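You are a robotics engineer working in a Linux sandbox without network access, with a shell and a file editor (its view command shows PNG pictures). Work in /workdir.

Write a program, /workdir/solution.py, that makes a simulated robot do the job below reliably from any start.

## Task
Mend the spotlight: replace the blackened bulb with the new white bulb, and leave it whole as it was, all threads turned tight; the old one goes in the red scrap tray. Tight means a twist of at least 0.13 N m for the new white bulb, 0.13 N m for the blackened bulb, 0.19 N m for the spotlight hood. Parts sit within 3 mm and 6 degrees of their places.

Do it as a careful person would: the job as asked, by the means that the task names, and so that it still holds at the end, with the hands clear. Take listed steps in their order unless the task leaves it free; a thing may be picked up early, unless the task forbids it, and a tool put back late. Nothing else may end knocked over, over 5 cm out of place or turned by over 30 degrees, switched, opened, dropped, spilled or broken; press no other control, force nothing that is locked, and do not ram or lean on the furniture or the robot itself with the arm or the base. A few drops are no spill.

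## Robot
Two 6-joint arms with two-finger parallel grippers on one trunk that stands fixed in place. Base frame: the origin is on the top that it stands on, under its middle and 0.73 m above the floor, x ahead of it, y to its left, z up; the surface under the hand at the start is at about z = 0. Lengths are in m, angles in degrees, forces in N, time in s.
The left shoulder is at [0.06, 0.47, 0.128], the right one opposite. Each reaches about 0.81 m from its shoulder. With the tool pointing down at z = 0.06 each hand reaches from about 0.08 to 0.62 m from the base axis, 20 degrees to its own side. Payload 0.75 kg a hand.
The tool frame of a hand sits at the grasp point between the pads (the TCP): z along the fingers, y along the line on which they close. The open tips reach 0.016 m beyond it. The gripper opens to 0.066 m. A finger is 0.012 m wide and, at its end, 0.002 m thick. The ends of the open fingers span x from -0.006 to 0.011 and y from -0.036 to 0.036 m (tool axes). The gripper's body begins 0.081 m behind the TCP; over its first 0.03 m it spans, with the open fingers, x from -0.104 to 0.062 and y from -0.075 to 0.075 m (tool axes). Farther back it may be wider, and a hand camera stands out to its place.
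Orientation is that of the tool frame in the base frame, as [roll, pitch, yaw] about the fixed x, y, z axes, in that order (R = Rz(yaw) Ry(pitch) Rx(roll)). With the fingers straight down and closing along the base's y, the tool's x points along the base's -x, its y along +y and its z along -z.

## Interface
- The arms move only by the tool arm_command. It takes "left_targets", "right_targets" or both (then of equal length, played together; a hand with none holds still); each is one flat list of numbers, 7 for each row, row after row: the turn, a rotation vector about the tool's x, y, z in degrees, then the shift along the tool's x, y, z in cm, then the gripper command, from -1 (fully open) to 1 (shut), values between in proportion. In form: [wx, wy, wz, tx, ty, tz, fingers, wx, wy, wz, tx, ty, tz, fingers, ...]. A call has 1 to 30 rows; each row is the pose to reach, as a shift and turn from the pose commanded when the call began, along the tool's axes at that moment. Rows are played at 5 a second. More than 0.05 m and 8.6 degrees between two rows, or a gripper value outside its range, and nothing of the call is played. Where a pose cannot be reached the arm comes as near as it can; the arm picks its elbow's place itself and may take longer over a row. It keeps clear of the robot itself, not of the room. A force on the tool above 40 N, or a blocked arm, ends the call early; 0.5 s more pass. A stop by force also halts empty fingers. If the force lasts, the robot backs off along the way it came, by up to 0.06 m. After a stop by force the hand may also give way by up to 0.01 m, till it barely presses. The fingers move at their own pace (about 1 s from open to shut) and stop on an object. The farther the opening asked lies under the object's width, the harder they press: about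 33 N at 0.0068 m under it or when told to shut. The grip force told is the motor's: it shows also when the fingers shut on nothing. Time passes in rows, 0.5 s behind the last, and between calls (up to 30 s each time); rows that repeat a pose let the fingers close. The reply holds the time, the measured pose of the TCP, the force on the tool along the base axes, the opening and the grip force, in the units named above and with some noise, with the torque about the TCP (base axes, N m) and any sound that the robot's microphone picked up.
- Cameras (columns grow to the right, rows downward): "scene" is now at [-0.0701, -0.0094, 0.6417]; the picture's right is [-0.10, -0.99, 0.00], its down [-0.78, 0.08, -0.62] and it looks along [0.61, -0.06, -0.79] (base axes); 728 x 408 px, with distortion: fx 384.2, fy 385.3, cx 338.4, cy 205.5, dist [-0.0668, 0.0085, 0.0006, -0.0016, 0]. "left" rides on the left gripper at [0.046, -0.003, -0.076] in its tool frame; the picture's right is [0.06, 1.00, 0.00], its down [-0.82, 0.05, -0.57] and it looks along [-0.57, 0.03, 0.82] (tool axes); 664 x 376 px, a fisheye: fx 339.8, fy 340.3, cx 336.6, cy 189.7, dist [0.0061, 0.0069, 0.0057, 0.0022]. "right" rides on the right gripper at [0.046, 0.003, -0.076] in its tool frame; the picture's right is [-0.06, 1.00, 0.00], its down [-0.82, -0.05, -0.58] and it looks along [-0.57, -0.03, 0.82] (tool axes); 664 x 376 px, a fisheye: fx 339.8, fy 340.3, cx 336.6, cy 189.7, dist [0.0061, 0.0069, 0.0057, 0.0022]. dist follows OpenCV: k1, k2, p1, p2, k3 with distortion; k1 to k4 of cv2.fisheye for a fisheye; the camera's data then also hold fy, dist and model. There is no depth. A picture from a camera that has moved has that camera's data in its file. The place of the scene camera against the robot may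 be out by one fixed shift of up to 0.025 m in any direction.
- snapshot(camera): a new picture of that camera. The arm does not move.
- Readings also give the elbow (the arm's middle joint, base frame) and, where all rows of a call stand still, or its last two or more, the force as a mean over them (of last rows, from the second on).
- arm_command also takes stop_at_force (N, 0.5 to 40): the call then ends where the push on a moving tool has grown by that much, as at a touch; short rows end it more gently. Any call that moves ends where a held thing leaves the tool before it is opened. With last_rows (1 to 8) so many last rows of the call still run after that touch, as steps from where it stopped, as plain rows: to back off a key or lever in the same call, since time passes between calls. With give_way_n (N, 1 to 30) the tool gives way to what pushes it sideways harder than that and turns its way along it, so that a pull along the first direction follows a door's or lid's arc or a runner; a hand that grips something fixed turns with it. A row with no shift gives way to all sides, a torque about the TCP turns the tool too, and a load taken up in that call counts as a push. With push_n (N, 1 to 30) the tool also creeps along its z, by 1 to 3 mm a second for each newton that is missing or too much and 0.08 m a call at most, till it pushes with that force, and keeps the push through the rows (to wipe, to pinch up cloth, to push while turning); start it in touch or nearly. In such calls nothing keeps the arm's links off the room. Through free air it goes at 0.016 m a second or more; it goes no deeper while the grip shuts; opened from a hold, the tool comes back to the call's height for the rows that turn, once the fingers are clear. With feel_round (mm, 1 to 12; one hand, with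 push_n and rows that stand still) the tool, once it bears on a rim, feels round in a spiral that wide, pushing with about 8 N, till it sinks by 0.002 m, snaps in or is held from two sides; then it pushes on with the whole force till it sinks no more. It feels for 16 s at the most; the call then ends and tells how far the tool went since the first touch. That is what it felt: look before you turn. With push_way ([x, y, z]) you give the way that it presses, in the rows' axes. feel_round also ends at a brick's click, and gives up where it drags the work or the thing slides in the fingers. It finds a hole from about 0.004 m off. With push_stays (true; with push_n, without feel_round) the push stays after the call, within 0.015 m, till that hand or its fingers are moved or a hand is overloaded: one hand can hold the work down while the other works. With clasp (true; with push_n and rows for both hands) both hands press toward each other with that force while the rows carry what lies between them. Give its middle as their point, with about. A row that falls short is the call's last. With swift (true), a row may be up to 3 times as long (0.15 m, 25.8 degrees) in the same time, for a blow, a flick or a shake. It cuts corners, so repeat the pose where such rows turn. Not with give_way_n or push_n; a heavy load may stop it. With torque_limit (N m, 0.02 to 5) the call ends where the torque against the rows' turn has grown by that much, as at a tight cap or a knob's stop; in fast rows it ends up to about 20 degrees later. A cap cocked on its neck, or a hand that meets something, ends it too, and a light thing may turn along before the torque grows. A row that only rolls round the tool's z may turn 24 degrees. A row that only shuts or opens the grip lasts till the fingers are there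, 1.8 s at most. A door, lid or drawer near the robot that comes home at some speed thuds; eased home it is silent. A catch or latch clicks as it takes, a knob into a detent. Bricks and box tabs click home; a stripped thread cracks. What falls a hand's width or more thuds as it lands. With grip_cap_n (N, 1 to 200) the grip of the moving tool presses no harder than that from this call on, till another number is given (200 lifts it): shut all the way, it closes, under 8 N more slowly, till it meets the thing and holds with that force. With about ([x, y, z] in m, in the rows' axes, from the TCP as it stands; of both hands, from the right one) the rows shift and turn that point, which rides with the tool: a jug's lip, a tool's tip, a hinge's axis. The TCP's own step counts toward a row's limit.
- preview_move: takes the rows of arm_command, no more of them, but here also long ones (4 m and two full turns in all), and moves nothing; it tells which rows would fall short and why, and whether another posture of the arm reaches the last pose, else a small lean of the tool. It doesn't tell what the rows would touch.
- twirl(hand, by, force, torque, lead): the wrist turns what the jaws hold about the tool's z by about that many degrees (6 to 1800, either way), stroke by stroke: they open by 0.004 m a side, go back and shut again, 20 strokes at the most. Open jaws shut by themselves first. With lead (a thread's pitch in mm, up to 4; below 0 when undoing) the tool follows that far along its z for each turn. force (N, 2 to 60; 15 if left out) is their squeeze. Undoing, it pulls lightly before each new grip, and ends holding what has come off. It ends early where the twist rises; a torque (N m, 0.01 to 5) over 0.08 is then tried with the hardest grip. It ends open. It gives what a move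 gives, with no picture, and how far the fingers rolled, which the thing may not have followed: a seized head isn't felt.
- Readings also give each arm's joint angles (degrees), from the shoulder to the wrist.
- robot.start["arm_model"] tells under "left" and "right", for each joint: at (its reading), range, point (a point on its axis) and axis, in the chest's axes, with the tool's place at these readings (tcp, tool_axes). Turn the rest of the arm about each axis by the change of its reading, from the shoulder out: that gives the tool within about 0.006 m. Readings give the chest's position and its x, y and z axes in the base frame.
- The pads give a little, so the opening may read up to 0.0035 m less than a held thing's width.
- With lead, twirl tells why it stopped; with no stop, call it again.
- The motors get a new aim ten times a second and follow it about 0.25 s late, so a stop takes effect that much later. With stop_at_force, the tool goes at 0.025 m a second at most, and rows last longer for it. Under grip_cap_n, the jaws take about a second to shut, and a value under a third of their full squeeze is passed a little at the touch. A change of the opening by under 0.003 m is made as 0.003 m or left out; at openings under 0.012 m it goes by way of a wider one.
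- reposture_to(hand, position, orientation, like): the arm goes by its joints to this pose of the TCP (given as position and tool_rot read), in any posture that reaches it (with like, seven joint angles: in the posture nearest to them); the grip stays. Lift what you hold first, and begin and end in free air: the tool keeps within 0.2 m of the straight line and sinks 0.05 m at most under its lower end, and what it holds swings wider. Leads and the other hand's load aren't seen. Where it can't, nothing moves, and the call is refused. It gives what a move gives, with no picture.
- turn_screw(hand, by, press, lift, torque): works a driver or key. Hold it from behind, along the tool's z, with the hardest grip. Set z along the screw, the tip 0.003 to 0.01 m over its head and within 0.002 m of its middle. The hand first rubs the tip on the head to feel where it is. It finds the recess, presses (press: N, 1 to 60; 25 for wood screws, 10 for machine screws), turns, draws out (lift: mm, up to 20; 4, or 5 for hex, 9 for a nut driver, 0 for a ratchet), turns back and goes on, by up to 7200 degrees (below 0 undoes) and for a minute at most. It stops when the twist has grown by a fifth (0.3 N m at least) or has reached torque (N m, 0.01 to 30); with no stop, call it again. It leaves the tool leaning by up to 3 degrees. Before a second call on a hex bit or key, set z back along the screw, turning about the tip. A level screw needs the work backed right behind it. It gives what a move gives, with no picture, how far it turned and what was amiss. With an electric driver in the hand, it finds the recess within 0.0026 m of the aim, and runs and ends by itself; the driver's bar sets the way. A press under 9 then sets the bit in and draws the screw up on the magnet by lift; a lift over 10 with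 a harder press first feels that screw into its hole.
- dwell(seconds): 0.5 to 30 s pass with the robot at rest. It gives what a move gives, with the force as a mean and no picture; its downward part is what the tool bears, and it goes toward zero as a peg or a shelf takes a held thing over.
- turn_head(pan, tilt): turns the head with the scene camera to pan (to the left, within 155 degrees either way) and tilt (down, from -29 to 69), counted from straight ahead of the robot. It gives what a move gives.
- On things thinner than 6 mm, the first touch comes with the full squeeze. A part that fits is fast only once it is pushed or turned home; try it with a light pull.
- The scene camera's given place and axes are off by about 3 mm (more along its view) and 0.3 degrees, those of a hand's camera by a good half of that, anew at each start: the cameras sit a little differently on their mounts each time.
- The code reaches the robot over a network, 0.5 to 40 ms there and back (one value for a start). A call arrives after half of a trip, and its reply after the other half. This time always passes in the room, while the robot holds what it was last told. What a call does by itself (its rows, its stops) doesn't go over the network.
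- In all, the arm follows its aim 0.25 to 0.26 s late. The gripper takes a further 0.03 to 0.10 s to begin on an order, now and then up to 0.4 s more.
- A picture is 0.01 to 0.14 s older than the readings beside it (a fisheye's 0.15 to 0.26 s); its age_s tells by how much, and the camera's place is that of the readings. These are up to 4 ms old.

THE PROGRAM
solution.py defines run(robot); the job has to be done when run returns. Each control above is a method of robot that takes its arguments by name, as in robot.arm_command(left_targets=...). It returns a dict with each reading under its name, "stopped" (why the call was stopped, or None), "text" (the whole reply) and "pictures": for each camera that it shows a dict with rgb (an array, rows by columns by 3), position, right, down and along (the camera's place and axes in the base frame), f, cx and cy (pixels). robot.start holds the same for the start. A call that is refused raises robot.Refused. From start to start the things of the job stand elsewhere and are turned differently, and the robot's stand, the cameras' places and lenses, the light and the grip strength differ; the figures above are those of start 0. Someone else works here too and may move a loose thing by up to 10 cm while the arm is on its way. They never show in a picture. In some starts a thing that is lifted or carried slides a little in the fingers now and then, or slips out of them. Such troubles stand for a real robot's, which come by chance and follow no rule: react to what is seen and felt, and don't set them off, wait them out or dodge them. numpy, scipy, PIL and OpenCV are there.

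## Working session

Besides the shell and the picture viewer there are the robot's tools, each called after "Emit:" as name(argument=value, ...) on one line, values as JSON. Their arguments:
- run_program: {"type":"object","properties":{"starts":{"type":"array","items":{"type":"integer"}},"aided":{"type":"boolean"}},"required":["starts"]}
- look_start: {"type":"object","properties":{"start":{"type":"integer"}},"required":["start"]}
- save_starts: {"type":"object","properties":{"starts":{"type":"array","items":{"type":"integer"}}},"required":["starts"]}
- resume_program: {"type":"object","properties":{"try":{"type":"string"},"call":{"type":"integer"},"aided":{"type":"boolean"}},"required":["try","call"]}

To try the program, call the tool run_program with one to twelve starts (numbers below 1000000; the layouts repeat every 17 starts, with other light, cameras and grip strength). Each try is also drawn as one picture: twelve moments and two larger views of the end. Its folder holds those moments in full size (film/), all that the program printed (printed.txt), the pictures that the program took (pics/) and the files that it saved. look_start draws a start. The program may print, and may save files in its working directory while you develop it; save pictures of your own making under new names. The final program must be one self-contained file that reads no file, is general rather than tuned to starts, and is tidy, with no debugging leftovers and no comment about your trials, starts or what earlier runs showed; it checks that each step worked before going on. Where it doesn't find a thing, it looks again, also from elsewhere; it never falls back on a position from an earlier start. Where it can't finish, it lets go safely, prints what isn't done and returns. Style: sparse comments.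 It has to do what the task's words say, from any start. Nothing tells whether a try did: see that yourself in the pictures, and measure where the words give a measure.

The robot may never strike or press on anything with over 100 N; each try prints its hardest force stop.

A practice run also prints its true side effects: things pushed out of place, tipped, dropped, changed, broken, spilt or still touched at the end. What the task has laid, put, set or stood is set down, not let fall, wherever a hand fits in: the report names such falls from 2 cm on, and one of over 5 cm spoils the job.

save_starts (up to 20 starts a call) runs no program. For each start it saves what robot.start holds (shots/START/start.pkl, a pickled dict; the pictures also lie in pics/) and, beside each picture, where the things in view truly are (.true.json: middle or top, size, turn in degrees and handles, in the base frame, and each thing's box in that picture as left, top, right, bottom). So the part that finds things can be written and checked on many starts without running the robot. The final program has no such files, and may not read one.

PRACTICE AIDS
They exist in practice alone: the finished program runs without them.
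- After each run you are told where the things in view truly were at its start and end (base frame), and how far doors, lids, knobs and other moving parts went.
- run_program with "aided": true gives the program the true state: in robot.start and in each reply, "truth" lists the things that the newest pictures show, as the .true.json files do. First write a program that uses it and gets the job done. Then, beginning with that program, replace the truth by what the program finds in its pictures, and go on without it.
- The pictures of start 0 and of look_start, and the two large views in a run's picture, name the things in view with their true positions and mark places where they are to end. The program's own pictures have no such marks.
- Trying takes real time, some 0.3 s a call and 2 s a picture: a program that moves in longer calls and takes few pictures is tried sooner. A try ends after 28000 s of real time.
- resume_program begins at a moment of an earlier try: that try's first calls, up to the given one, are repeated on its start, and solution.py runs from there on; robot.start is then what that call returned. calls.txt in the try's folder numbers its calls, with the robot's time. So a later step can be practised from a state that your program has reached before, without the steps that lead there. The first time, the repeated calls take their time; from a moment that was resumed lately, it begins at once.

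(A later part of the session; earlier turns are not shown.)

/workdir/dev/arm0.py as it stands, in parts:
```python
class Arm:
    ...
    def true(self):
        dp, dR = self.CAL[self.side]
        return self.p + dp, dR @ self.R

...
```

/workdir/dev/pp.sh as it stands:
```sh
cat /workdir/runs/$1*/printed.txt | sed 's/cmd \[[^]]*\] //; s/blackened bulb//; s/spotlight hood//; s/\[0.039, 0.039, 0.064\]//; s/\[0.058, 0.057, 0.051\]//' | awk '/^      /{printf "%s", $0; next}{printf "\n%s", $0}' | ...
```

```bash
cd /workdir; sh dev/pp.sh $(ls runs | tail -1) 420| head -40
```

```text
1 r t 357.5 err [-3.2 5.2 -3.2] [ 0.5 -0.3 0.2] F [-1. -1. 0.6] T [-0.1, -0.01, 0.01] w 0.0527 gf 0.0
q6 -149.6 2 r t 360.7 err [-3.8 5.9 -4.4] [ 0.7 -0. -0.3] F [-0.3 -1.9 0.8] T [0.0, 0.07, -0.01] w 0.0527 gf 0.0 [0.288, -0.047, 0.066] -82.0 0 [0.034, 0.098]
to 4 true [ 0.2883 -0.0476 0.0956] [ 0.2 0.1 -0.2] | 7 r t 364.3 err [ -2.1 3.8 -12.6] [-0.2 0.5 -0.4] F [1.5 1.5 0.1] T [-0.08, 0.03, -0.02] w 0.0527 gf 0.1
9 r t 365.4 err [ -2.7 5.1 -12.6] [-0. 0.2 -0.1] F [ 1.1 1. -0.6] T [0.13, 0.03, -0.02] w 0.0375 gf 33.0
q6 149.3 10 r t 368.9 err [ -3. 4.1 -12.4] [-0.3 0.4 0.5] F [ 1.9 1.5 -0.4] T [-0.05, 0.02, 0.04] w 0.0375 gf 33.1 [0.287, -0.048, 0.063] -21.0 0 [0.031, 0.095]
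11 r t 369.8 err [ -3.4 4.3 -12.3] [-0.2 0.5 -0. ] F [ 1.1 2. -0.4] T [-0.07, 0.02, 0.03] w 0.0524 gf 0.1
q6 -149.5 12 r t 373.3 err [ -3.1 4.8 -11.7] [ 0. 0.4 -0.5] F [ 1.5 4.1 -0.3] T [-0.08, 0.05, 0.03] w 0.0524 gf 0.0 [0.287, -0.048, 0.063] -21.0 0 [0.031, 0.095]
to 1 true [ 0.2873 -0.0465 0.0926] [ 0.1 -0. 0.2] | 13 r t 374.0 err [ -3.3 5.3 -11.1] [ 0.2 0.3 -0.3] F [1.4 4.5 0.6] T [-0.08, -0.02, 0.02] w 0.0524 gf 0.1
15 r t 375.2 err [ -3.5 4.6 -11.3] [ 0. 0.4 -0.3] F [ 0.2 -0.3 -0.1] T [0.15, -0.09, -0.01] w 0.0372 gf 32.7
q6 149.7 16 r t 378.7 err [ -3. 4.1 -11.1] [-0.2 0.3 0.3] F [0.2 0.5 1. ] T [-0.22, 0.04, 0.03] w 0.0372 gf 32.8 [0.287, -0.048, 0.061] 40.0 0 [0.029, 0.093]
17 r t 379.6 err [ -3.2 5. -11.1] [ 0.1 0.3 -0. ] F [ 1.6 1.8 -0.3] T [-0.12, 0.01, 0.02] w 0.0533 gf 0.1
q6 -149.7 18 r t 383.1 err [ -3.3 4.7 -10.2] [ 0. 0.4 -0.3] F [-0.9 1. -1.1] T [0.02, -0.04, 0.04] w 0.0533 gf 0.0 [0.287, -0.048, 0.061] 40.0 0 [0.029, 0.093]
to 1 true [ 0.2872 -0.0468 0.0913] [0.1 0.1 0.3] | 19 r t 383.8 err [-3.6 4.9 -8.9] [ 0.1 0.4 -0. ] F [0.7 1. 0. ] T [-0.09, 0.0, 0.04] w 0.0533 gf 0.1
21 r t 384.9 err [-2.6 4.8 -8.9] [ 0.1 0.2 -0.1] F [ 0.2 -0.5 0.4] T [-0.02, 0.0, 0.05] w 0.0372 gf 32.7
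q6 150.0 22 r t 388.4 err [-3.3 4.9 -8.8] [0.1 0.2 0.1] F [ 0.3 -1.1 2.8] T [-0.29, 0.13, 0.04] w 0.0372 gf 32.7 [0.287, -0.048, 0.059] 101.0 0 [0.027, 0.091]
23 r t 389.3 err [-3.3 4.9 -8.8] [ 0.1 0.1 -0. ] F [0.7 0.9 0.2] T [-0.02, 0.01, 0.03] w 0.0533 gf 0.0
q6 -149.5 24 r t 393.0 err [-3.7 4.8 -9.1] [ 0.2 0.3 -0.5] F [-1.1 -0.2 -1.3] T [0.05, 0.04, 0.03] w 0.0533 gf 0.0 [0.287, -0.048, 0.059] 101.0 0 [0.027, 0.091]
to 1 true [ 0.2874 -0.0465 0.0888] [ 0.1 -0.2 0.4] | 25 r t 393.7 err [-3.8 5.3 -8.3] [ 0.3 0.1 -0.1] F [0.9 1.7 0.3] T [-0.06, 0.09, -0.01] w 0.0533 gf 0.1
27 r t 394.7 err [-2.9 4.9 -8.4] [ 0.4 0.1 -0.1] F [0.2 0.8 0.3] T [-0.05, -0.04, 0.02] w 0.0375 gf 32.5
q6 -79.4 28 r t 396.2 err [-2.2 3.1 -6.5] [ -2.4 4.5 -130.7] F [1.7 1. 6.1] T [-0.42, 0.44, -0.09] w 0.0372 gf 33.6 stopped in row 6 (right hand): the torque grew by the amount asked; the commanded pose is now the measured one [0.287, -0.048, 0.058] 44.0 0 [0.026, 0.09]
31 r t 397.2 err [0. 0. 0.] [0. 0. 0.4] F [0.5 2.2 3. ] T [-0.53, 0.51, -0.08] w 0.0372 gf 32.8
32 r t 398.1 err [ 0.5 0.7 -0.1] [ 0.2 -0.2 1.7] F [ 0.7 1.3 -0.2] T [0.04, -0.01, -0.02] w 0.053 gf 0.0
q6 -99.9 33 r t 399.0 err [-0.3 0.4 -0.1] [0.2 0. 1.6] F [-0.6 -2.1 0.3] T [0.05, -0.02, -0.02] w 0.053 gf 0.1 [0.287, -0.048, 0.058] 45.0 0 [0.026, 0.09]
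34 r t 399.9 err [-0.4 0.6 0. ] [0.2 0. 1.5] F [-0.5 -0.3 -0.4] T [0.04, -0.01, -0.02] w 0.0372 gf 33.4
q6 -98.1 35 r t 400.6 err [-0.4 0.6 0. ] [ 0.1 -0.1 2.9] F [-0.2 0.3 -0.1] T [-0.06, 0.13, 0.12] w 0.0372 gf 32.8 [0.287, -0.048, 0.058] 43.0 0 [0.026, 0.09]
q6 -95.7 36 r t 401.3 err [-0.4 0.6 0. ] [ 0.1 -0.1 3.5] F [0.5 0.2 0.4] T [0.03, -0.05, 0.2] w 0.0372 gf 33.1 [0.287, -0.048, 0.058] 40.0 0 [0.026, 0.09]
q6 -92.5 37 r t 402.0 err [-0.4 0.5 0. ] [ 0.1 -0.1 3.3] F [ 1.2 -0.3 -0.8] T [0.01, -0.07, 0.2] w 0.0372 gf 33.5 [0.287, -0.048, 0.058] 37.0 0 [0.026, 0.09]
q6 -90.0 38 r t 402.7 err [-0.4 0.5 0. ] [ 0.1 -0.2 3.8] F [-0.4 -2.2 0.6] T [0.1, -0.16, 0.24] w 0.0372 gf 33.0 [0.287, -0.048, 0.058] 35.0 0 [0.026, 0.09]
q6 -87.1 39 r t 403.4 err [-0.4 0.4 -0.1] [ 0.1 -0.1 3.9] F [-0.9 -1.8 -1.5] T [0.12, -0.15, 0.27] w 0.0372 gf 33.1 [0.287, -0.048, 0.058] 32.0 0 [0.026, 0.09]
q6 -84.1 40 r t 404.1 err [-0.5 0.4 -0.1] [ 0.1 -0.2 3.9] F [ 0.2 -1.9 0.4] T [0.09, -0.16, 0.29] w 0.0372 gf 33.3 [0.287, -0.048, 0.058] 29.0 0 [0.026, 0.09]
q6 -82.8 41 r t 404.8 err [-0.5 0.4 -0.1] [ 0.1 -0.2 5.6] F [ 0.1 -2.3 0.9] T [0.11, -0.09, 0.58] w 0.0372 gf 33.4 [0.287, -0.048, 0.058] 28.0 0 [0.026, 0.09]
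q6 -82.6 42 r t 405.5 err [-0.5 0.4 -0.1] [ 0. -0.4 8.5] F [ 0.3 -2.3 -0.8] T [0.01, -0.01, 1.02] w 0.0372 gf 33.1 [0.287, -0.048, 0.058] 28.0 0 [0.026, 0.09]
q6 -78.6 43 r t 406.2 err [ 0.1 -0.1 -0.2] [-0.2 -0.6 7.6] F [ 1.1 -2.7 0.9] T [0.08, -0.01, 0.81] w 0.0375 gf 33.1 [0.287, -0.048, 0.058] 28.0 0 [0.026, 0.09]
q6 -74.0 44 r t 406.9 err [ 1.1 -1.4 -0.1] [-0.2 -0.4 5.8] F [ 0.1 -4.5 2.4] T [0.02, -0.21, 0.56] w 0.0375 gf 32.9 [0.287, -0.048, 0.058] 28.0 0 [0.026, 0.09]
q6 -71.2 45 r t 407.6 err [ 1.8 -2.4 -0.4] [-0.5 -0.3 5.9] F [ 0.9 -4.5 3.7] T [0.07, -0.03, 0.63] w 0.0369 gf 32.8 [0.287, -0.048, 0.058] 28.0 0 [0.026, 0.09]
q6 -69.0 46 r t 408.3 err [ 2. -2.7 -0.5] [-0.5 -0.3 6.6] F [-0.1 -6.3 2.5] T [0.07, 0.12, 0.78] w 0.0369 gf 33.3 [0.287, -0.048, 0.058] 28.0 0 [0.026, 0.09]
q6 -64.2 47 r t 409.0 err [ 1.2 -2.2 -0.4] [-0.4 -0.3 6.9] F [ 1.3 -3.1 0.5] T [-0.16, 0.13, 0.78] w 0.0372 gf 33.1 [0.287, -0.048, 0.058] 28.0 0 [0.026, 0.09]
q6 -59.6 48 r t 409.8 err [ 0.5 -1.5 -0.4] [-0.5 -0.4 7.5] F [-0.3 -6.5 2. ] T [0.08, 0.06, 0.9] w 0.0372 gf 32.9 [0.287, -0.048, 0.058] 28.0 0 [0.026, 0.09]
q6 -53.7 49 r t 410.4 err [ 0.9 -3.5 -0.4] [-0.8 -0.1 6.4] F [-1.3 -7.4 7.5] T [-0.03, 0.0, 0.74] w 0.0369 gf 33.2 [0.287, -0.048, 0.058] 28.0 0 [0.026, 0.09]
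```

```bash
cd /workdir && ls dev runs shots && cat dev/base.py dev/cam.py dev/arm0.py dev/rec.py
```

```text
dev:
a1.py
a2.py
a3.py
a4.py
a5.py
arm0.py
base.py
cam.py
e1.py
e2.py
e3.py
e4.py
e5.py
e6.py
e7.py
e8.py
e9.py
fit0.py
mont.py
pp.sh
rec.py
tools.py

runs:
002_start1
003_start0
004_start0
005_start0
006_start0
007_start0
008_start0
009_start0
010_start0
011_start0
013_start0
014_start0

shots:
0
1
10
11
12
13
14
15
16
17
18
19
2
20
21
22
23
24
25
26
27
28
29
3
30
31
32
33
34
35
36
37
38
39
4
5
6
7
8
9
import numpy as np
import cv2
from scipy.spatial.transform import Rotation as Rot

X, Y, Z = np.eye(3)


def rpy(a):
    return Rot.from_euler('xyz', a, degrees=True).as_matrix()


def rotv(v):
    return cv2.Rodrigues(np.radians(np.asarray(v, float)))[0]


def logr(R):
    return Rot.from_matrix(R).as_rotvec(degrees=True)


def down(yaw=0.0):
    return rotv([0, 0, yaw]) @ np.diag([-1.0, 1.0, -1.0])


class Chain:
    """Kinematics of one arm, in its six moving joints."""

    def __init__(self, model, chest):
        use = [i for i, a in enumerate(model['axis']) if np.linalg.norm(a) > 0.5]
        self.use = use
        self.at = np.array(model['at'])[use]
        self.range = np.array(model['range'])[use]
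        self.point = np.array(model['point'])[use] + chest
        self.axis = np.array(model['axis'])[use]
        self.axis /= np.linalg.norm(self.axis, axis=1)[:, None]
        self.tcp = np.array(model['tcp']) + chest
        self.tool = Rot.from_matrix(np.array(model['tool_axes']).T).as_matrix()

    def fk(self, q):
        R, t = np.eye(3), np.zeros(3)
        points, axes = [], []
        for p, a, d in zip(self.point, self.axis, q - self.at):
            points.append(R @ p + t)
            axes.append(R @ a)
            turn = rotv(a * d)
            t = t + R @ (p - turn @ p)
            R = R @ turn
        p = R @ self.tcp + t
        points, axes = np.array(points), np.array(axes)
        return p, R @ self.tool, np.vstack([np.cross(axes, p - points).T, axes.T]), points

    def ik(self, p, R, q):
        q = np.array(q, float)
        for _ in range(40):
            p1, R1, J, _ = self.fk(q)
            e = np.r_[p - p1, np.radians(logr(R @ R1.T))]
            if np.abs(e).max() < 1e-5:
                return q
            d = np.degrees(np.linalg.solve(J.T @ J + 1e-6 * np.eye(6), J.T @ e))
            q += d / max(1, np.abs(d).max() / 20)
        return None


class View:
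    """One picture with its camera: R holds the picture's right, down and along as columns."""

    def __init__(self, pic):
        self.rgb = np.ascontiguousarray(pic['rgb'])
        self.p = np.array(pic['position'], float)
        self.R = Rot.from_matrix(np.array([pic['right'], pic['down'], pic['along']]).T).as_matrix()
        self.f = np.array([pic['f'], pic.get('fy', pic['f'])])
        self.c = np.array([pic['cx'], pic['cy']])
        self.dist = np.array(pic.get('dist', [0] * 5), float)
        self.fisheye = pic.get('model') == 'fisheye'

    def pixels(self, v):
        x, y, z = np.moveaxis(v, -1, 0)
        k = self.dist
        if self.fisheye:
            r = np.maximum(np.hypot(x, y), 1e-12)
            a = np.arctan2(r, z)
            s = a * a
            gain = a * (1 + s * (k[0] + s * (k[1] + s * (k[2] + s * k[3])))) / r
            u, w = x * gain, y * gain
        else:
            z = np.maximum(z, 1e-3)
            x, y = x / z, y / z
            s = x * x + y * y
            gain = 1 + s * (k[0] + s * (k[1] + s * k[4]))
            u = x * gain + 2 * k[2] * x * y + k[3] * (s + 2 * x * x)
            w = y * gain + k[2] * (s + 2 * y * y) + 2 * k[3] * x * y
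        return np.stack([u, w], -1) * self.f + self.c

    def project(self, points):
        return self.pixels((np.asarray(points) - self.p) @ self.R)

    def rays(self, uv):
        uv = np.asarray(uv, float)
        d = (uv - self.c) / self.f
        if self.fisheye:
            r = np.maximum(np.linalg.norm(d, axis=-1, keepdims=True), 1e-12)
            a, k = r, self.dist
            for _ in range(8):
                s = a * a
                a = r / (1 + s * (k[0] + s * (k[1] + s * (k[2] + s * k[3]))))
            v = np.concatenate([d / r * np.sin(a), np.cos(a)], -1)
        else:
            v = np.concatenate([d, np.ones_like(d[..., :1])], -1)
            for _ in range(10):
                v[..., :2] += (uv - self.pixels(v)) / self.f
            v /= np.linalg.norm(v, axis=-1, keepdims=True)
        return v @ self.R.T

    def on_level(self, uv, z):
        d = self.rays(uv)
        return self.p + d * (z - self.p[2]) / d[..., 2:]


class Arm:
    def __init__(self, robot, side):
        self.robot, self.side = robot, side
        self.chain = Chain(robot.start['arm_model'][side], np.array([0, 0, 0.128]))
        self.take(robot.start)
        self.cp, self.cR = self.p.copy(), self.R.copy()
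        self.g = -1.0

    def take(self, r):
        s = self.side
        self.r = r
        self.p = np.array(r[s + '_position'])
        self.R = rpy(r[s + '_tool_rot'])
        self.f = np.array(r[s + '_wrist_force'])
        self.w = r[s + '_gripper_width']
        self.q = np.array(r[s + '_joint angles'])[self.chain.use]
        return r

    def show(self, r):
        e = logr(self.R @ self.cR.T)
        extra = [l for l in r['text'].split('\n') if not l.startswith(('t:', 'left_', 'right_', 'chest', 'head', 'left joints', 'right joints'))]
        print(len(self.robot._log) - 1, self.side[0], 't', r['t'], 'cmd', self.cp.round(4), 'err', (1000 * (self.p - self.cp)).round(1), e.round(1), 'F', self.f, 'T', r[self.side + '_wrist_torque'], 'w', self.w, 'gf', r[self.side + '_grip_force'], *extra)

    def rows(self, p, R, g, step=0.04, turn=8.0, hold=0):
        d = self.cR.T @ (p - self.cp)
        w = logr(self.cR.T @ R)
        n = max(1, int(np.ceil(max(np.linalg.norm(d) / step, np.linalg.norm(w) / turn))))
        out = []
        for i in list(range(1, n + 1)) + [n] * hold:
            out += [*(w * i / n), *(100 * d * i / n), g]
        return [float(x) for x in out]

    def jump(self, p, R):
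        r = self.take(self.robot.reposture_to(hand=self.side, position=list(map(float, p)), orientation=list(Rot.from_matrix(R).as_euler('xyz', degrees=True))))
        self.cp, self.cR = np.array(p), R
        self.show(r)

    def go(self, p=None, R=None, g=None, step=0.04, turn=8.0, hold=0, **kw):
        p = self.cp if p is None else np.array(p, float)
        R = self.cR if R is None else R
        g = self.g if g is None else g
        q = self.chain.ik(p, R, self.q)
        if q is None or (q < self.chain.range[:, 0] + 3).any() or (q > self.chain.range[:, 1] - 3).any() or q[2] < 25:
            print('UNREACHABLE', p, q)
            return None
        r = self.robot.arm_command(**{self.side + '_targets': self.rows(p, R, g, step, turn, hold)}, **kw)
        self.cp, self.cR, self.g = p.copy(), R.copy(), g
        self.take(r)
        self.show(r)
        if r['stopped']:
            self.cp, self.cR = self.p.copy(), self.R.copy()
        return r

    CAL = {'right': (np.array([2.8, 0, 1.8]) / 1000, rotv([-1.45, -1.5, 2.45])), 'left': (np.array([-5.3, -6.0, 1.5]) / 1000, rotv([-2.2, 0.8, -1.0]))}

    def true(self):
        dp, dR = self.CAL[self.side]
        return self.p + dp, dR @ self.R

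    def to(self, p, R, g=None, tol=0.001, n=5, **kw):
        for i in range(n):
            tp, tR = self.true()
            e = np.array(p) - tp
            if i and np.linalg.norm(e * [1, 1, .5]) < tol:
                break
            show, self.show = self.show, lambda r: None
            r = self.go(self.cp + e, R @ tR.T @ self.cR, g, **kw)
            self.show = show
            if r is None or r['stopped']:
                break
        tp, tR = self.true()
        print('to', i, 'true', tp.round(4), logr(tR @ R.T).round(1), end=' | ')
        self.show(self.r)


def tr(r, *names):
    for t in r.get('truth', []):
        if any(n in t['name'] for n in names):
            print('     ', t['name'], t.get('centre'), t.get('size'), t.get('yaw'), t.get('tilt'), t.get('foot_top_z'))

import pickle


class Rec:
    def __init__(self, robot):
        self._r = robot
        self.start = robot.start
        self.Refused = robot.Refused
        self._log = []
        self._add('start', {}, robot.start)

    def _add(self, name, kw, r):
        r = dict(r)
        r['pictures'] = {c: {k: v for k, v in p.items() if k != 'rgb'} for c, p in r.get('pictures', {}).items()}
        self._log.append((name, kw, r))

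    def note(self, tag, **kw):
        self._log[-1][2].setdefault('notes', []).append((tag, kw))

    def save(self):
        pickle.dump(self._log, open('log.pkl', 'wb'))

    def __getattr__(self, name):
        f = getattr(self._r, name)

        def call(**kw):
            r = f(**kw)
            self._add(name, kw, r)
            return r
        return call


_main = run


def run(robot):
    rec = Rec(robot)
    try:
        _main(rec)
    finally:
        rec.save()
```

```bash
cd /workdir && cat dev/tools.py dev/mont.py dev/fit0.py dev/a2.py dev/a5.py dev/pp.sh; cat dev/e9.py
```

```text
import json,glob,pickle,sys,os
import numpy as np, cv2
from PIL import Image
sys.path.insert(0,'/workdir/dev')
from mont import mont
np.set_printoptions(precision=4,suppress=True,linewidth=170)
def loadpic(f):
    d=json.load(open(f.replace('.png','.json'))); d['rgb']=np.array(Image.open(f).convert('RGB')); return d
def pics(run,cam=''):
    r=glob.glob(f'/workdir/runs/{run}*')[0]
    return sorted(glob.glob(f'{r}/pics/*{cam}.png'),key=lambda f:(int(os.path.basename(f).split('_')[0]),f))
def log(run):
    r=glob.glob(f'/workdir/runs/{run}*')[0]
    L=pickle.load(open(r+'/log.pkl','rb'))
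    fs=[f for f in pics(run) if not os.path.basename(f).startswith('000')]
    k=0
    for i,(n,kw,rep) in enumerate(L):
        if n=='snapshot':
            if k<len(fs): rep['file']=fs[k]
            k+=1
    return L
def dots(v,sets,scale=2,crop=None,img=None):
    im=cv2.resize(v.rgb if img is None else img,None,fx=scale,fy=scale,interpolation=cv2.INTER_CUBIC)
    cols=[(255,0,0),(0,255,0),(0,160,255),(255,255,0),(255,0,255),(0,255,255)]
    for i,P in enumerate(sets):
        P=np.asarray(P)
        if len(P)==0: continue
        uv=v.project(P) if P.shape[-1]==3 else P
        for u in uv.reshape(-1,2):
            x,y=np.round((u+0.5)*scale-0.5)
            if 0<=x<im.shape[1] and 0<=y<im.shape[0]: im[int(y):int(y)+2,int(x):int(x)+2]=cols[i%6]
    if crop is not None:
        x0,y0,x1,y1=[max(0,int(c*scale)) for c in crop]; im=im[y0:y1,x0:x1]
    return im
def circ(c,r,n=60):
    a=np.linspace(0,2*np.pi,n,endpoint=False); return np.array(c)+r*np.c_[np.cos(a),np.sin(a),0*a]
def rect(w,h,z,n=30):
    t=np.linspace(-1,1,n); o=np.ones(n)
    return np.vstack([np.c_[t*w/2,o*h/2,o*z],np.c_[t*w/2,-o*h/2,o*z],np.c_[o*w/2,t*h/2,o*z],np.c_[-o*w/2,t*h/2,o*z]])
import sys,glob
from PIL import Image, ImageDraw
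def mont(files,out='/workdir/pics/a.png',cols=2,crop=None,scale=1):
    ims=[]
    for f in files:
        im=Image.open(f).convert('RGB') if isinstance(f,str) else Image.fromarray(f)
        if crop: im=im.crop(crop)
        if scale!=1: im=im.resize((int(im.width*scale),int(im.height*scale)),Image.LANCZOS)
        if isinstance(f,str): ImageDraw.Draw(im).text((3,3),f.split('/')[-1],fill=(0,255,0))
        ims.append(im)
    w=max(i.width for i in ims);h=max(i.height for i in ims)
    W=Image.new('RGB',(w*min(cols,len(ims)),h*((len(ims)+cols-1)//cols)))
    for i,im in enumerate(ims): W.paste(im,((i%cols)*w,(i//cols)*h))
    W.save(out)
if __name__=='__main__':
    a=sys.argv[1:]; kw={}
    while a and '=' in a[0]:
        k,v=a.pop(0).split('='); kw[k]=eval(v)
    mont(a,**kw)
from scipy.optimize import least_squares
def sample(img,uv):
    uv=uv.astype(np.float32)
    return cv2.remap(img,uv[...,0],uv[...,1],cv2.INTER_CUBIC,borderMode=cv2.BORDER_REPLICATE)
FING=[np.array([(0,190),(62,190),(232,116),(240,152),(178,376),(0,376)]),np.array([(664,160),(600,165),(436,104),(432,144),(515,376),(664,376)])]
FINGL=[np.array([(0,160),(62,160),(236,106),(244,146),(165,376),(0,376)]),np.array([(664,195),(610,195),(446,118),(438,158),(500,376),(664,376)])]
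def fmask(side):
    m=np.zeros((376,664),np.uint8)
    for p in (FING if side=='right' else FINGL): cv2.fillPoly(m,[p.astype(np.int32)],1)
    return cv2.dilate(m,np.ones((9,9),np.uint8))
def ringpts(c,r,n):
    a=np.linspace(0,2*np.pi,n,endpoint=False); N=np.c_[np.cos(a),np.sin(a),0*a]
    return np.array(c)+r*N,N
def platepts(w,h,z,n=30):
    t=np.linspace(-.93,.93,n); o=np.ones(n)
    P=np.vstack([np.c_[t*w/2,o*h/2,o*z],np.c_[t*w/2,-o*h/2,o*z],np.c_[o*w/2,t*h/2,o*z],np.c_[-o*w/2,t*h/2,o*z]])
    N=np.repeat([[0,1,0],[0,-1,0],[1,0,0],[-1,0,0]],n,0)
    return P,N.astype(float)
def hidden(P,eye,c,r,z0,z1):
    out=np.zeros(len(P),bool)
    for z in np.linspace(z0,z1,8):
        s=(z-P[:,2])/(eye[2]-P[:,2]); Q=P+(eye-P)*s[:,None]
        out|=(s>0.01)&(np.linalg.norm(Q[:,:2]-c,axis=1)<r)
    return out
def search(v,g,P,N,pol,reach,mask):
    uv=v.project(P); T=np.cross(Z,N); t=v.project(P+1e-4*T)-uv; n=np.c_[t[:,1],-t[:,0]]; n/=np.linalg.norm(n,axis=1)[:,None]
    n*=np.sign(((v.project(P+1e-4*N)-uv)*n).sum(1))[:,None]
    s=np.arange(-reach-1,reach+1.01,0.25)
    prof=sample(g,uv[:,None]+s[None,:,None]*n[:,None])
    d=prof[:,4:]-prof[:,:-4]; s=s[2:-2]
    d=np.where(pol[:,None]==0,np.abs(d),d*pol[:,None])
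    k=(d*np.exp(-0.5*(s/reach)**2)).argmax(1); st=d[np.arange(len(k)),k]
    q=uv+s[k][:,None]*n
    H,W=g.shape; ok=(q[:,0]>2)&(q[:,0]<W-3)&(q[:,1]>2)&(q[:,1]<H-3)&(st>4)&(k>0)&(k<len(s)-1)
    qi=np.clip(q.round().astype(int),0,[W-1,H-1]); ok&=mask[qi[:,1],qi[:,0]]==0
    return q,n,ok
from tools import *
exec(open('/workdir/dev/base.py').read()+open('/workdir/dev/cam.py').read()+open('/workdir/dev/fit0.py').read())
import copy
L=log('004')
RL=rotv([0,0,4]); c=np.array([.333,-.043,0])
names=['pz','hx','hz','hr','hri','sx','sy','sz','sr','pw','ph']
D=np.array([.008,-.045,.111,.0285,.0195,.04,.062,.034,.0065,.19,.16])
def model(D):
    pz,hx,hz,hr,hri,sx,sy,sz,sr,pw,ph=D
    parts=[(*platepts(pw,ph,pz),1),(*ringpts([hx,0,hz],hr,60),-1),(*ringpts([hx,0,hz],hri,40),1),(*ringpts([sx,sy,sz],sr,12),1),(*ringpts([sx,-sy,sz],sr,12),1)]
    P=np.vstack([p[0] for p in parts])@RL.T+c;N=np.vstack([p[1] for p in parts])@RL.T
    return P,N,np.concatenate([[p[2]]*len(p[0]) for p in parts]),np.concatenate([[i]*len(p[0]) for i,p in enumerate(parts)])
def moved(v,x):
    w=copy.copy(v); w.p=v.p+x[:3]/1000; w.R=rotv(x[3:])@v.R; return w
def vis(P,N,ids,eye):
    ok=~hidden(P,eye,np.array([.288,-.046]),.031,.02,.111)
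    ok&=~((ids==0)&(((eye-P)*N).sum(1)>0.03))
    ok&=~((ids>=3)&(((eye-P)*N).sum(1)>0.0))
    for s in (1,-1): ok&=~((ids==0)&hidden(P,eye,(RL@[.04,s*.06,0]+c)[:2],.02,.01,.03))
    return ok
V=[];obs=[];xs=[]
for i,(n,kw,r) in enumerate(L):
    if n=='snapshot' and kw['camera']!='scene':
        v=View(loadpic(r['file'])); v.side=kw['camera']; v.read=L[i-1][2]; v.g=cv2.GaussianBlur(v.rgb[...,0].astype(np.float32),(0,0),0.8); v.m=fmask(v.side)
        P,N,pol,ids=model(D); ok=vis(P,N,ids,v.p)&(ids<3)
        gb=cv2.GaussianBlur(np.log(v.g+20),(0,0),2.5); gx=cv2.Sobel(gb,-1,1,0)*(1-v.m); gy=cv2.Sobel(gb,-1,0,1)*(1-v.m)
        uv=v.project(P[ok]); nn=v.project(P[ok]+1e-4*N[ok])-uv; nn*=(pol[ok]/np.linalg.norm(nn,axis=1))[:,None]
        sh=np.mgrid[-40:41:2,-40:41:2].reshape(2,-1).T; q=uv[None]+sh[:,None]
        sc=np.clip(sample(gx,q)*nn[:,0]+sample(gy,q)*nn[:,1],-.2,.4).sum(1); b=sh[sc.argmax()]
        x=np.r_[0,0,0,v.R@np.degrees([b[1]/340,-b[0]/340,0])]
        V.append(v); xs.append(x)
for reach in [14,10,8,6,4,3,3,2,2]:
    obs=[]
    for k,v in enumerate(V):
        P,N,pol,ids=model(D); w=moved(v,xs[k]); q,n,ok=search(w,v.g,P,N,pol,reach,v.m); ok&=vis(P,N,ids,w.p); obs.append((q,n,ok))
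        xs[k]=least_squares(lambda x:np.r_[((moved(v,x).project(P)-q)*n).sum(1)[ok],x[:3]/10,x[3:]/5],xs[k],loss='cauchy',f_scale=reach/4).x
    if reach<=6:
        def res(z):
            D1=D.copy(); D1[:9]+=z[:9]/1000; P=model(D1)[0]
            return np.concatenate([((moved(v,x).project(P)-q)*n).sum(1)[ok] for v,x,(q,n,ok) in zip(V,z[9:].reshape(-1,6),obs)])
        s=least_squares(res,np.r_[np.zeros(9),np.ravel(xs)],loss='cauchy',f_scale=reach/4,max_nfev=12); D[:9]+=s.x[:9]/1000; xs=list(s.x[9:].reshape(-1,6)); print(dict(zip(names,(D*1000).round(2).tolist())),np.median(np.abs(s.fun)))
out=[]
for v,x,(q,n,ok) in zip(V,xs,obs):
    w=moved(v,x); p=np.array(v.read[v.side+'_position']); pt=w.p+rotv(x[3:])@(p-v.p)
    print(v.side,v.read[v.side+'_joint angles'],'dp',(1000*(pt-p)).round(1),'dR',x[3:].round(2))
    out.append(dots(w,[model(D)[0][ok],q[ok]],crop=(160,0,520,290)))
mont([out[i] for i in (0,3,6,7)])
from tools import *
exec(open('/workdir/dev/base.py').read()+open('/workdir/dev/cam.py').read()+open('/workdir/dev/fit0.py').read())
SEG={'right':[[(150,153),(226,124)],[(227,125),(232,152)],[(232,153),(205,236)],[(510,133),(443,112)],[(442,112),(439,141)],[(439,141),(472,222)]],
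     'left':[[(160,135),(232,115)],[(232,115),(234,144)],[(234,145),(202,226)],[(520,158),(451,127)],[(450,128),(445,156)],[(445,156),(471,240)]]}
def line(g,a,b):
    a=np.array(a,float);b=np.array(b,float);t=(b-a)/np.linalg.norm(b-a);n=np.array([t[1],-t[0]])
    u=np.linspace(.2,.8,25);P=a+u[:,None]*(b-a);s=np.arange(-9,9.01,.1)
    pr=sample(g,P[:,None]+s[None,:,None]*n);d=np.abs(pr[:,10:]-pr[:,:-10]);o=s[5:-5][d.argmax(1)]
    c=least_squares(lambda c:c[0]+c[1]*u-o,[np.median(o),0],loss='cauchy',f_scale=.3).x
    return np.cross(np.r_[a+c[0]*n,1],np.r_[b+c.sum()*n,1])
for side in ('right','left'):
    C=[];M=[]
    for s in range(40):
        d=pickle.load(open(f'/workdir/shots/{s}/start.pkl','rb'))
        v=View(d['pictures'][side]); p=np.array(d[side+'_position']); R=rpy(d[side+'_tool_rot'])
        v.p=R.T@(v.p-p); v.R=R.T@v.R
        g=cv2.GaussianBlur(v.rgb.astype(np.float32).mean(2),(0,0),.8)
        l=[line(g,*x) for x in SEG[side]]
        c=[np.cross(l[i],l[j]) for i,j in ((0,1),(1,2),(3,4),(4,5))]; C.append(np.ravel([x[:2]/x[2] for x in c]))
        M.append(np.r_[v.p*1000,logr(v.R)])
    C=np.array(C);M=np.array(M);print(side,np.median(C,0),C.std(0));print(M.mean(0),M.std(0))
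    print(np.corrcoef(np.c_[C[:,[0,4]].mean(1),C[:,[1,5]].mean(1),C[:,4]-C[:,0],M].T)[:3,3:].round(2))
    v.p=M.mean(0)[:3]/1000;v.R=rotv(M.mean(0)[3:]); 
    r=v.rays(np.median(C,0).reshape(4,2)); 
    for w in (.033,.0335): y=np.array([-w,-w,w,w]); print((1000*(v.p+r*((y-v.p[1])/r[:,1])[:,None])).round(2).tolist())
cat /workdir/runs/$1*/printed.txt | sed 's/cmd \[[^]]*\] //; s/blackened bulb//; s/spotlight hood//; s/\[0.039, 0.039, 0.064\]//; s/\[0.058, 0.057, 0.051\]//' | awk '/^      /{printf "%s", $0; next}{printf "\n%s", $0}' | tr -s ' ' | cut -c1-${2:-260}

def run(robot):
    R = Arm(robot, 'right'); L = Arm(robot, 'left'); R.g = 1
    h = np.array([.2875, -.047, 0])
    def look():
        a = robot.snapshot(camera='right'); b = robot.snapshot(camera='left')
    def roll(a, dz=0, per=20, **kw):
        n = int(np.ceil(abs(a) / per))
        rows = []
        for i in range(1, n + 1):
            rows += [0, 0, a * i / n, 0, 0, 100 * dz * i / n, R.g]
        r = R.take(robot.arm_command(right_targets=rows, **kw))
        R.cp = R.cp + R.cR[:, 2] * dz; R.cR = R.cR @ rotv([0, 0, a])
        print('q6', R.q[5], end=' '); R.show(r); tr(r, 'black')
        if r['stopped']:
            R.cp, R.cR = R.p.copy(), R.R.copy()
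        return r
    for k in range(5):
        R.go(g=-0.6); roll(-150 - R.q[5]); R.to(h + [0, 0, .094 - 0.002 * k], R.true()[1]); robot.snapshot(camera='right'); R.go(g=1, grip_cap_n=200)
        if roll(300, 0.0023, torque_limit=0.15)['stopped']: break
    look()
    R.take(robot.dwell(seconds=0.5)); R.show(R.r)
    R.go(g=-0.6); roll(-100 - R.q[5]); R.go(g=1)
    for i in range(18):
        if roll(3 if i < 12 else 5)['stopped']: break
    look()
    robot.dwell(seconds=0.5)
```

View /workdir/start0/pics/000_scene.png

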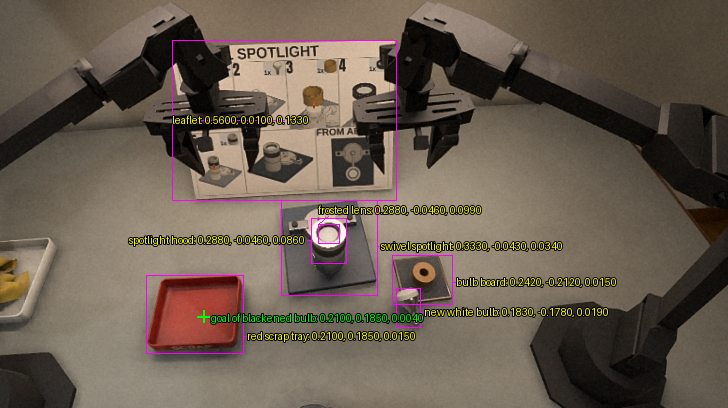

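```bash
cd /workdir && python3 dev/mont.py cols=3 scale=0.9 $(for i in 0 1 2 3 4 5 6 7 8; do ls shots/$i/pics/*scene.png; done) && cp pics/a.png pics/b.png && python3 dev/mont.py cols=3 scale=0.9 $(for i in 9 10 11 12 13 14 15 16 17; do ls shots/$i/pics/*scene.png; done); cat shots/0/pics/000_scene.true.json | head -c 3000; python3 - <<'E'
import json
for s in range(17):
    T=json.load(open(f'/workdir/shots/{s}/pics/000_scene.true.json'))
    T=T if isinstance(T,list) else T.get('things',T)
    print(s,end=' ')
    for t in T:
        if any(n in t['name'] for n in ('hood','tray','board','new')):
            print(t['name'].split()[-1],t['centre'],t.get('yaw'),t.get('tilt',''),end=' | ')
    print()
E
```

```text
{"time_s": 0.0, "things": [{"name": "swivel spotlight", "centre": [0.333, -0.043, 0.034], "size": [0.16, 0.19, 0.068], "yaw": -86.0, "tilt": 0, "foot_top_z": [0.0, 0.068], "box": [281, 200, 377, 295]}, {"name": "frosted lens", "centre": [0.288, -0.046, 0.099], "size": [0.049, 0.049, 0.017], "yaw": -86.0, "tilt": 0, "foot_top_z": [0.09, 0.107], "box": [318, 224, 339, 243]}, {"name": "new white bulb", "centre": [0.183, -0.178, 0.019], "size": [0.039, 0.039, 0.064], "yaw": -165.0, "tilt": 62, "foot_top_z": [-0.013, 0.051], "box": [396, 288, 420, 327]}, {"name": "spotlight hood", "centre": [0.288, -0.046, 0.086], "size": [0.058, 0.057, 0.051], "yaw": -86.0, "tilt": 0, "foot_top_z": [0.06, 0.111], "box": [311, 218, 346, 263]}, {"name": "dud tray", "top": [0.21, 0.185, 0.004], "size": [0.134, 0.114], "yaw": -92.0}, {"name": "bulb board", "centre": [0.242, -0.212, 0.015], "size": [0.09, 0.09, 0.03], "yaw": -88.0, "tilt": 0, "foot_top_z": [0.0, 0.03], "box": [392, 255, 452, 304]}, {"name": "red scrap tray", "centre": [0.21, 0.185, 0.015], "size": [0.14, 0.12, 0.03], "yaw":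 -92.0, "tilt": 0, "foot_top_z": [0.0, 0.03], "box": [146, 275, 243, 353]}, {"name": "leaflet", "centre": [0.56, 0.01, 0.133], "size": [0.42, 0.193, 0.265], "yaw": -91.0, "tilt": 0, "foot_top_z": [0.0, 0.265], "box": [172, 40, 396, 200]}]}0 bulb [0.183, -0.178, 0.019] -165.0 62 | hood [0.288, -0.046, 0.086] -86.0 0 | Traceback (most recent call last):
  File "<stdin>", line 8, in <module>
KeyError: 'centre'
```

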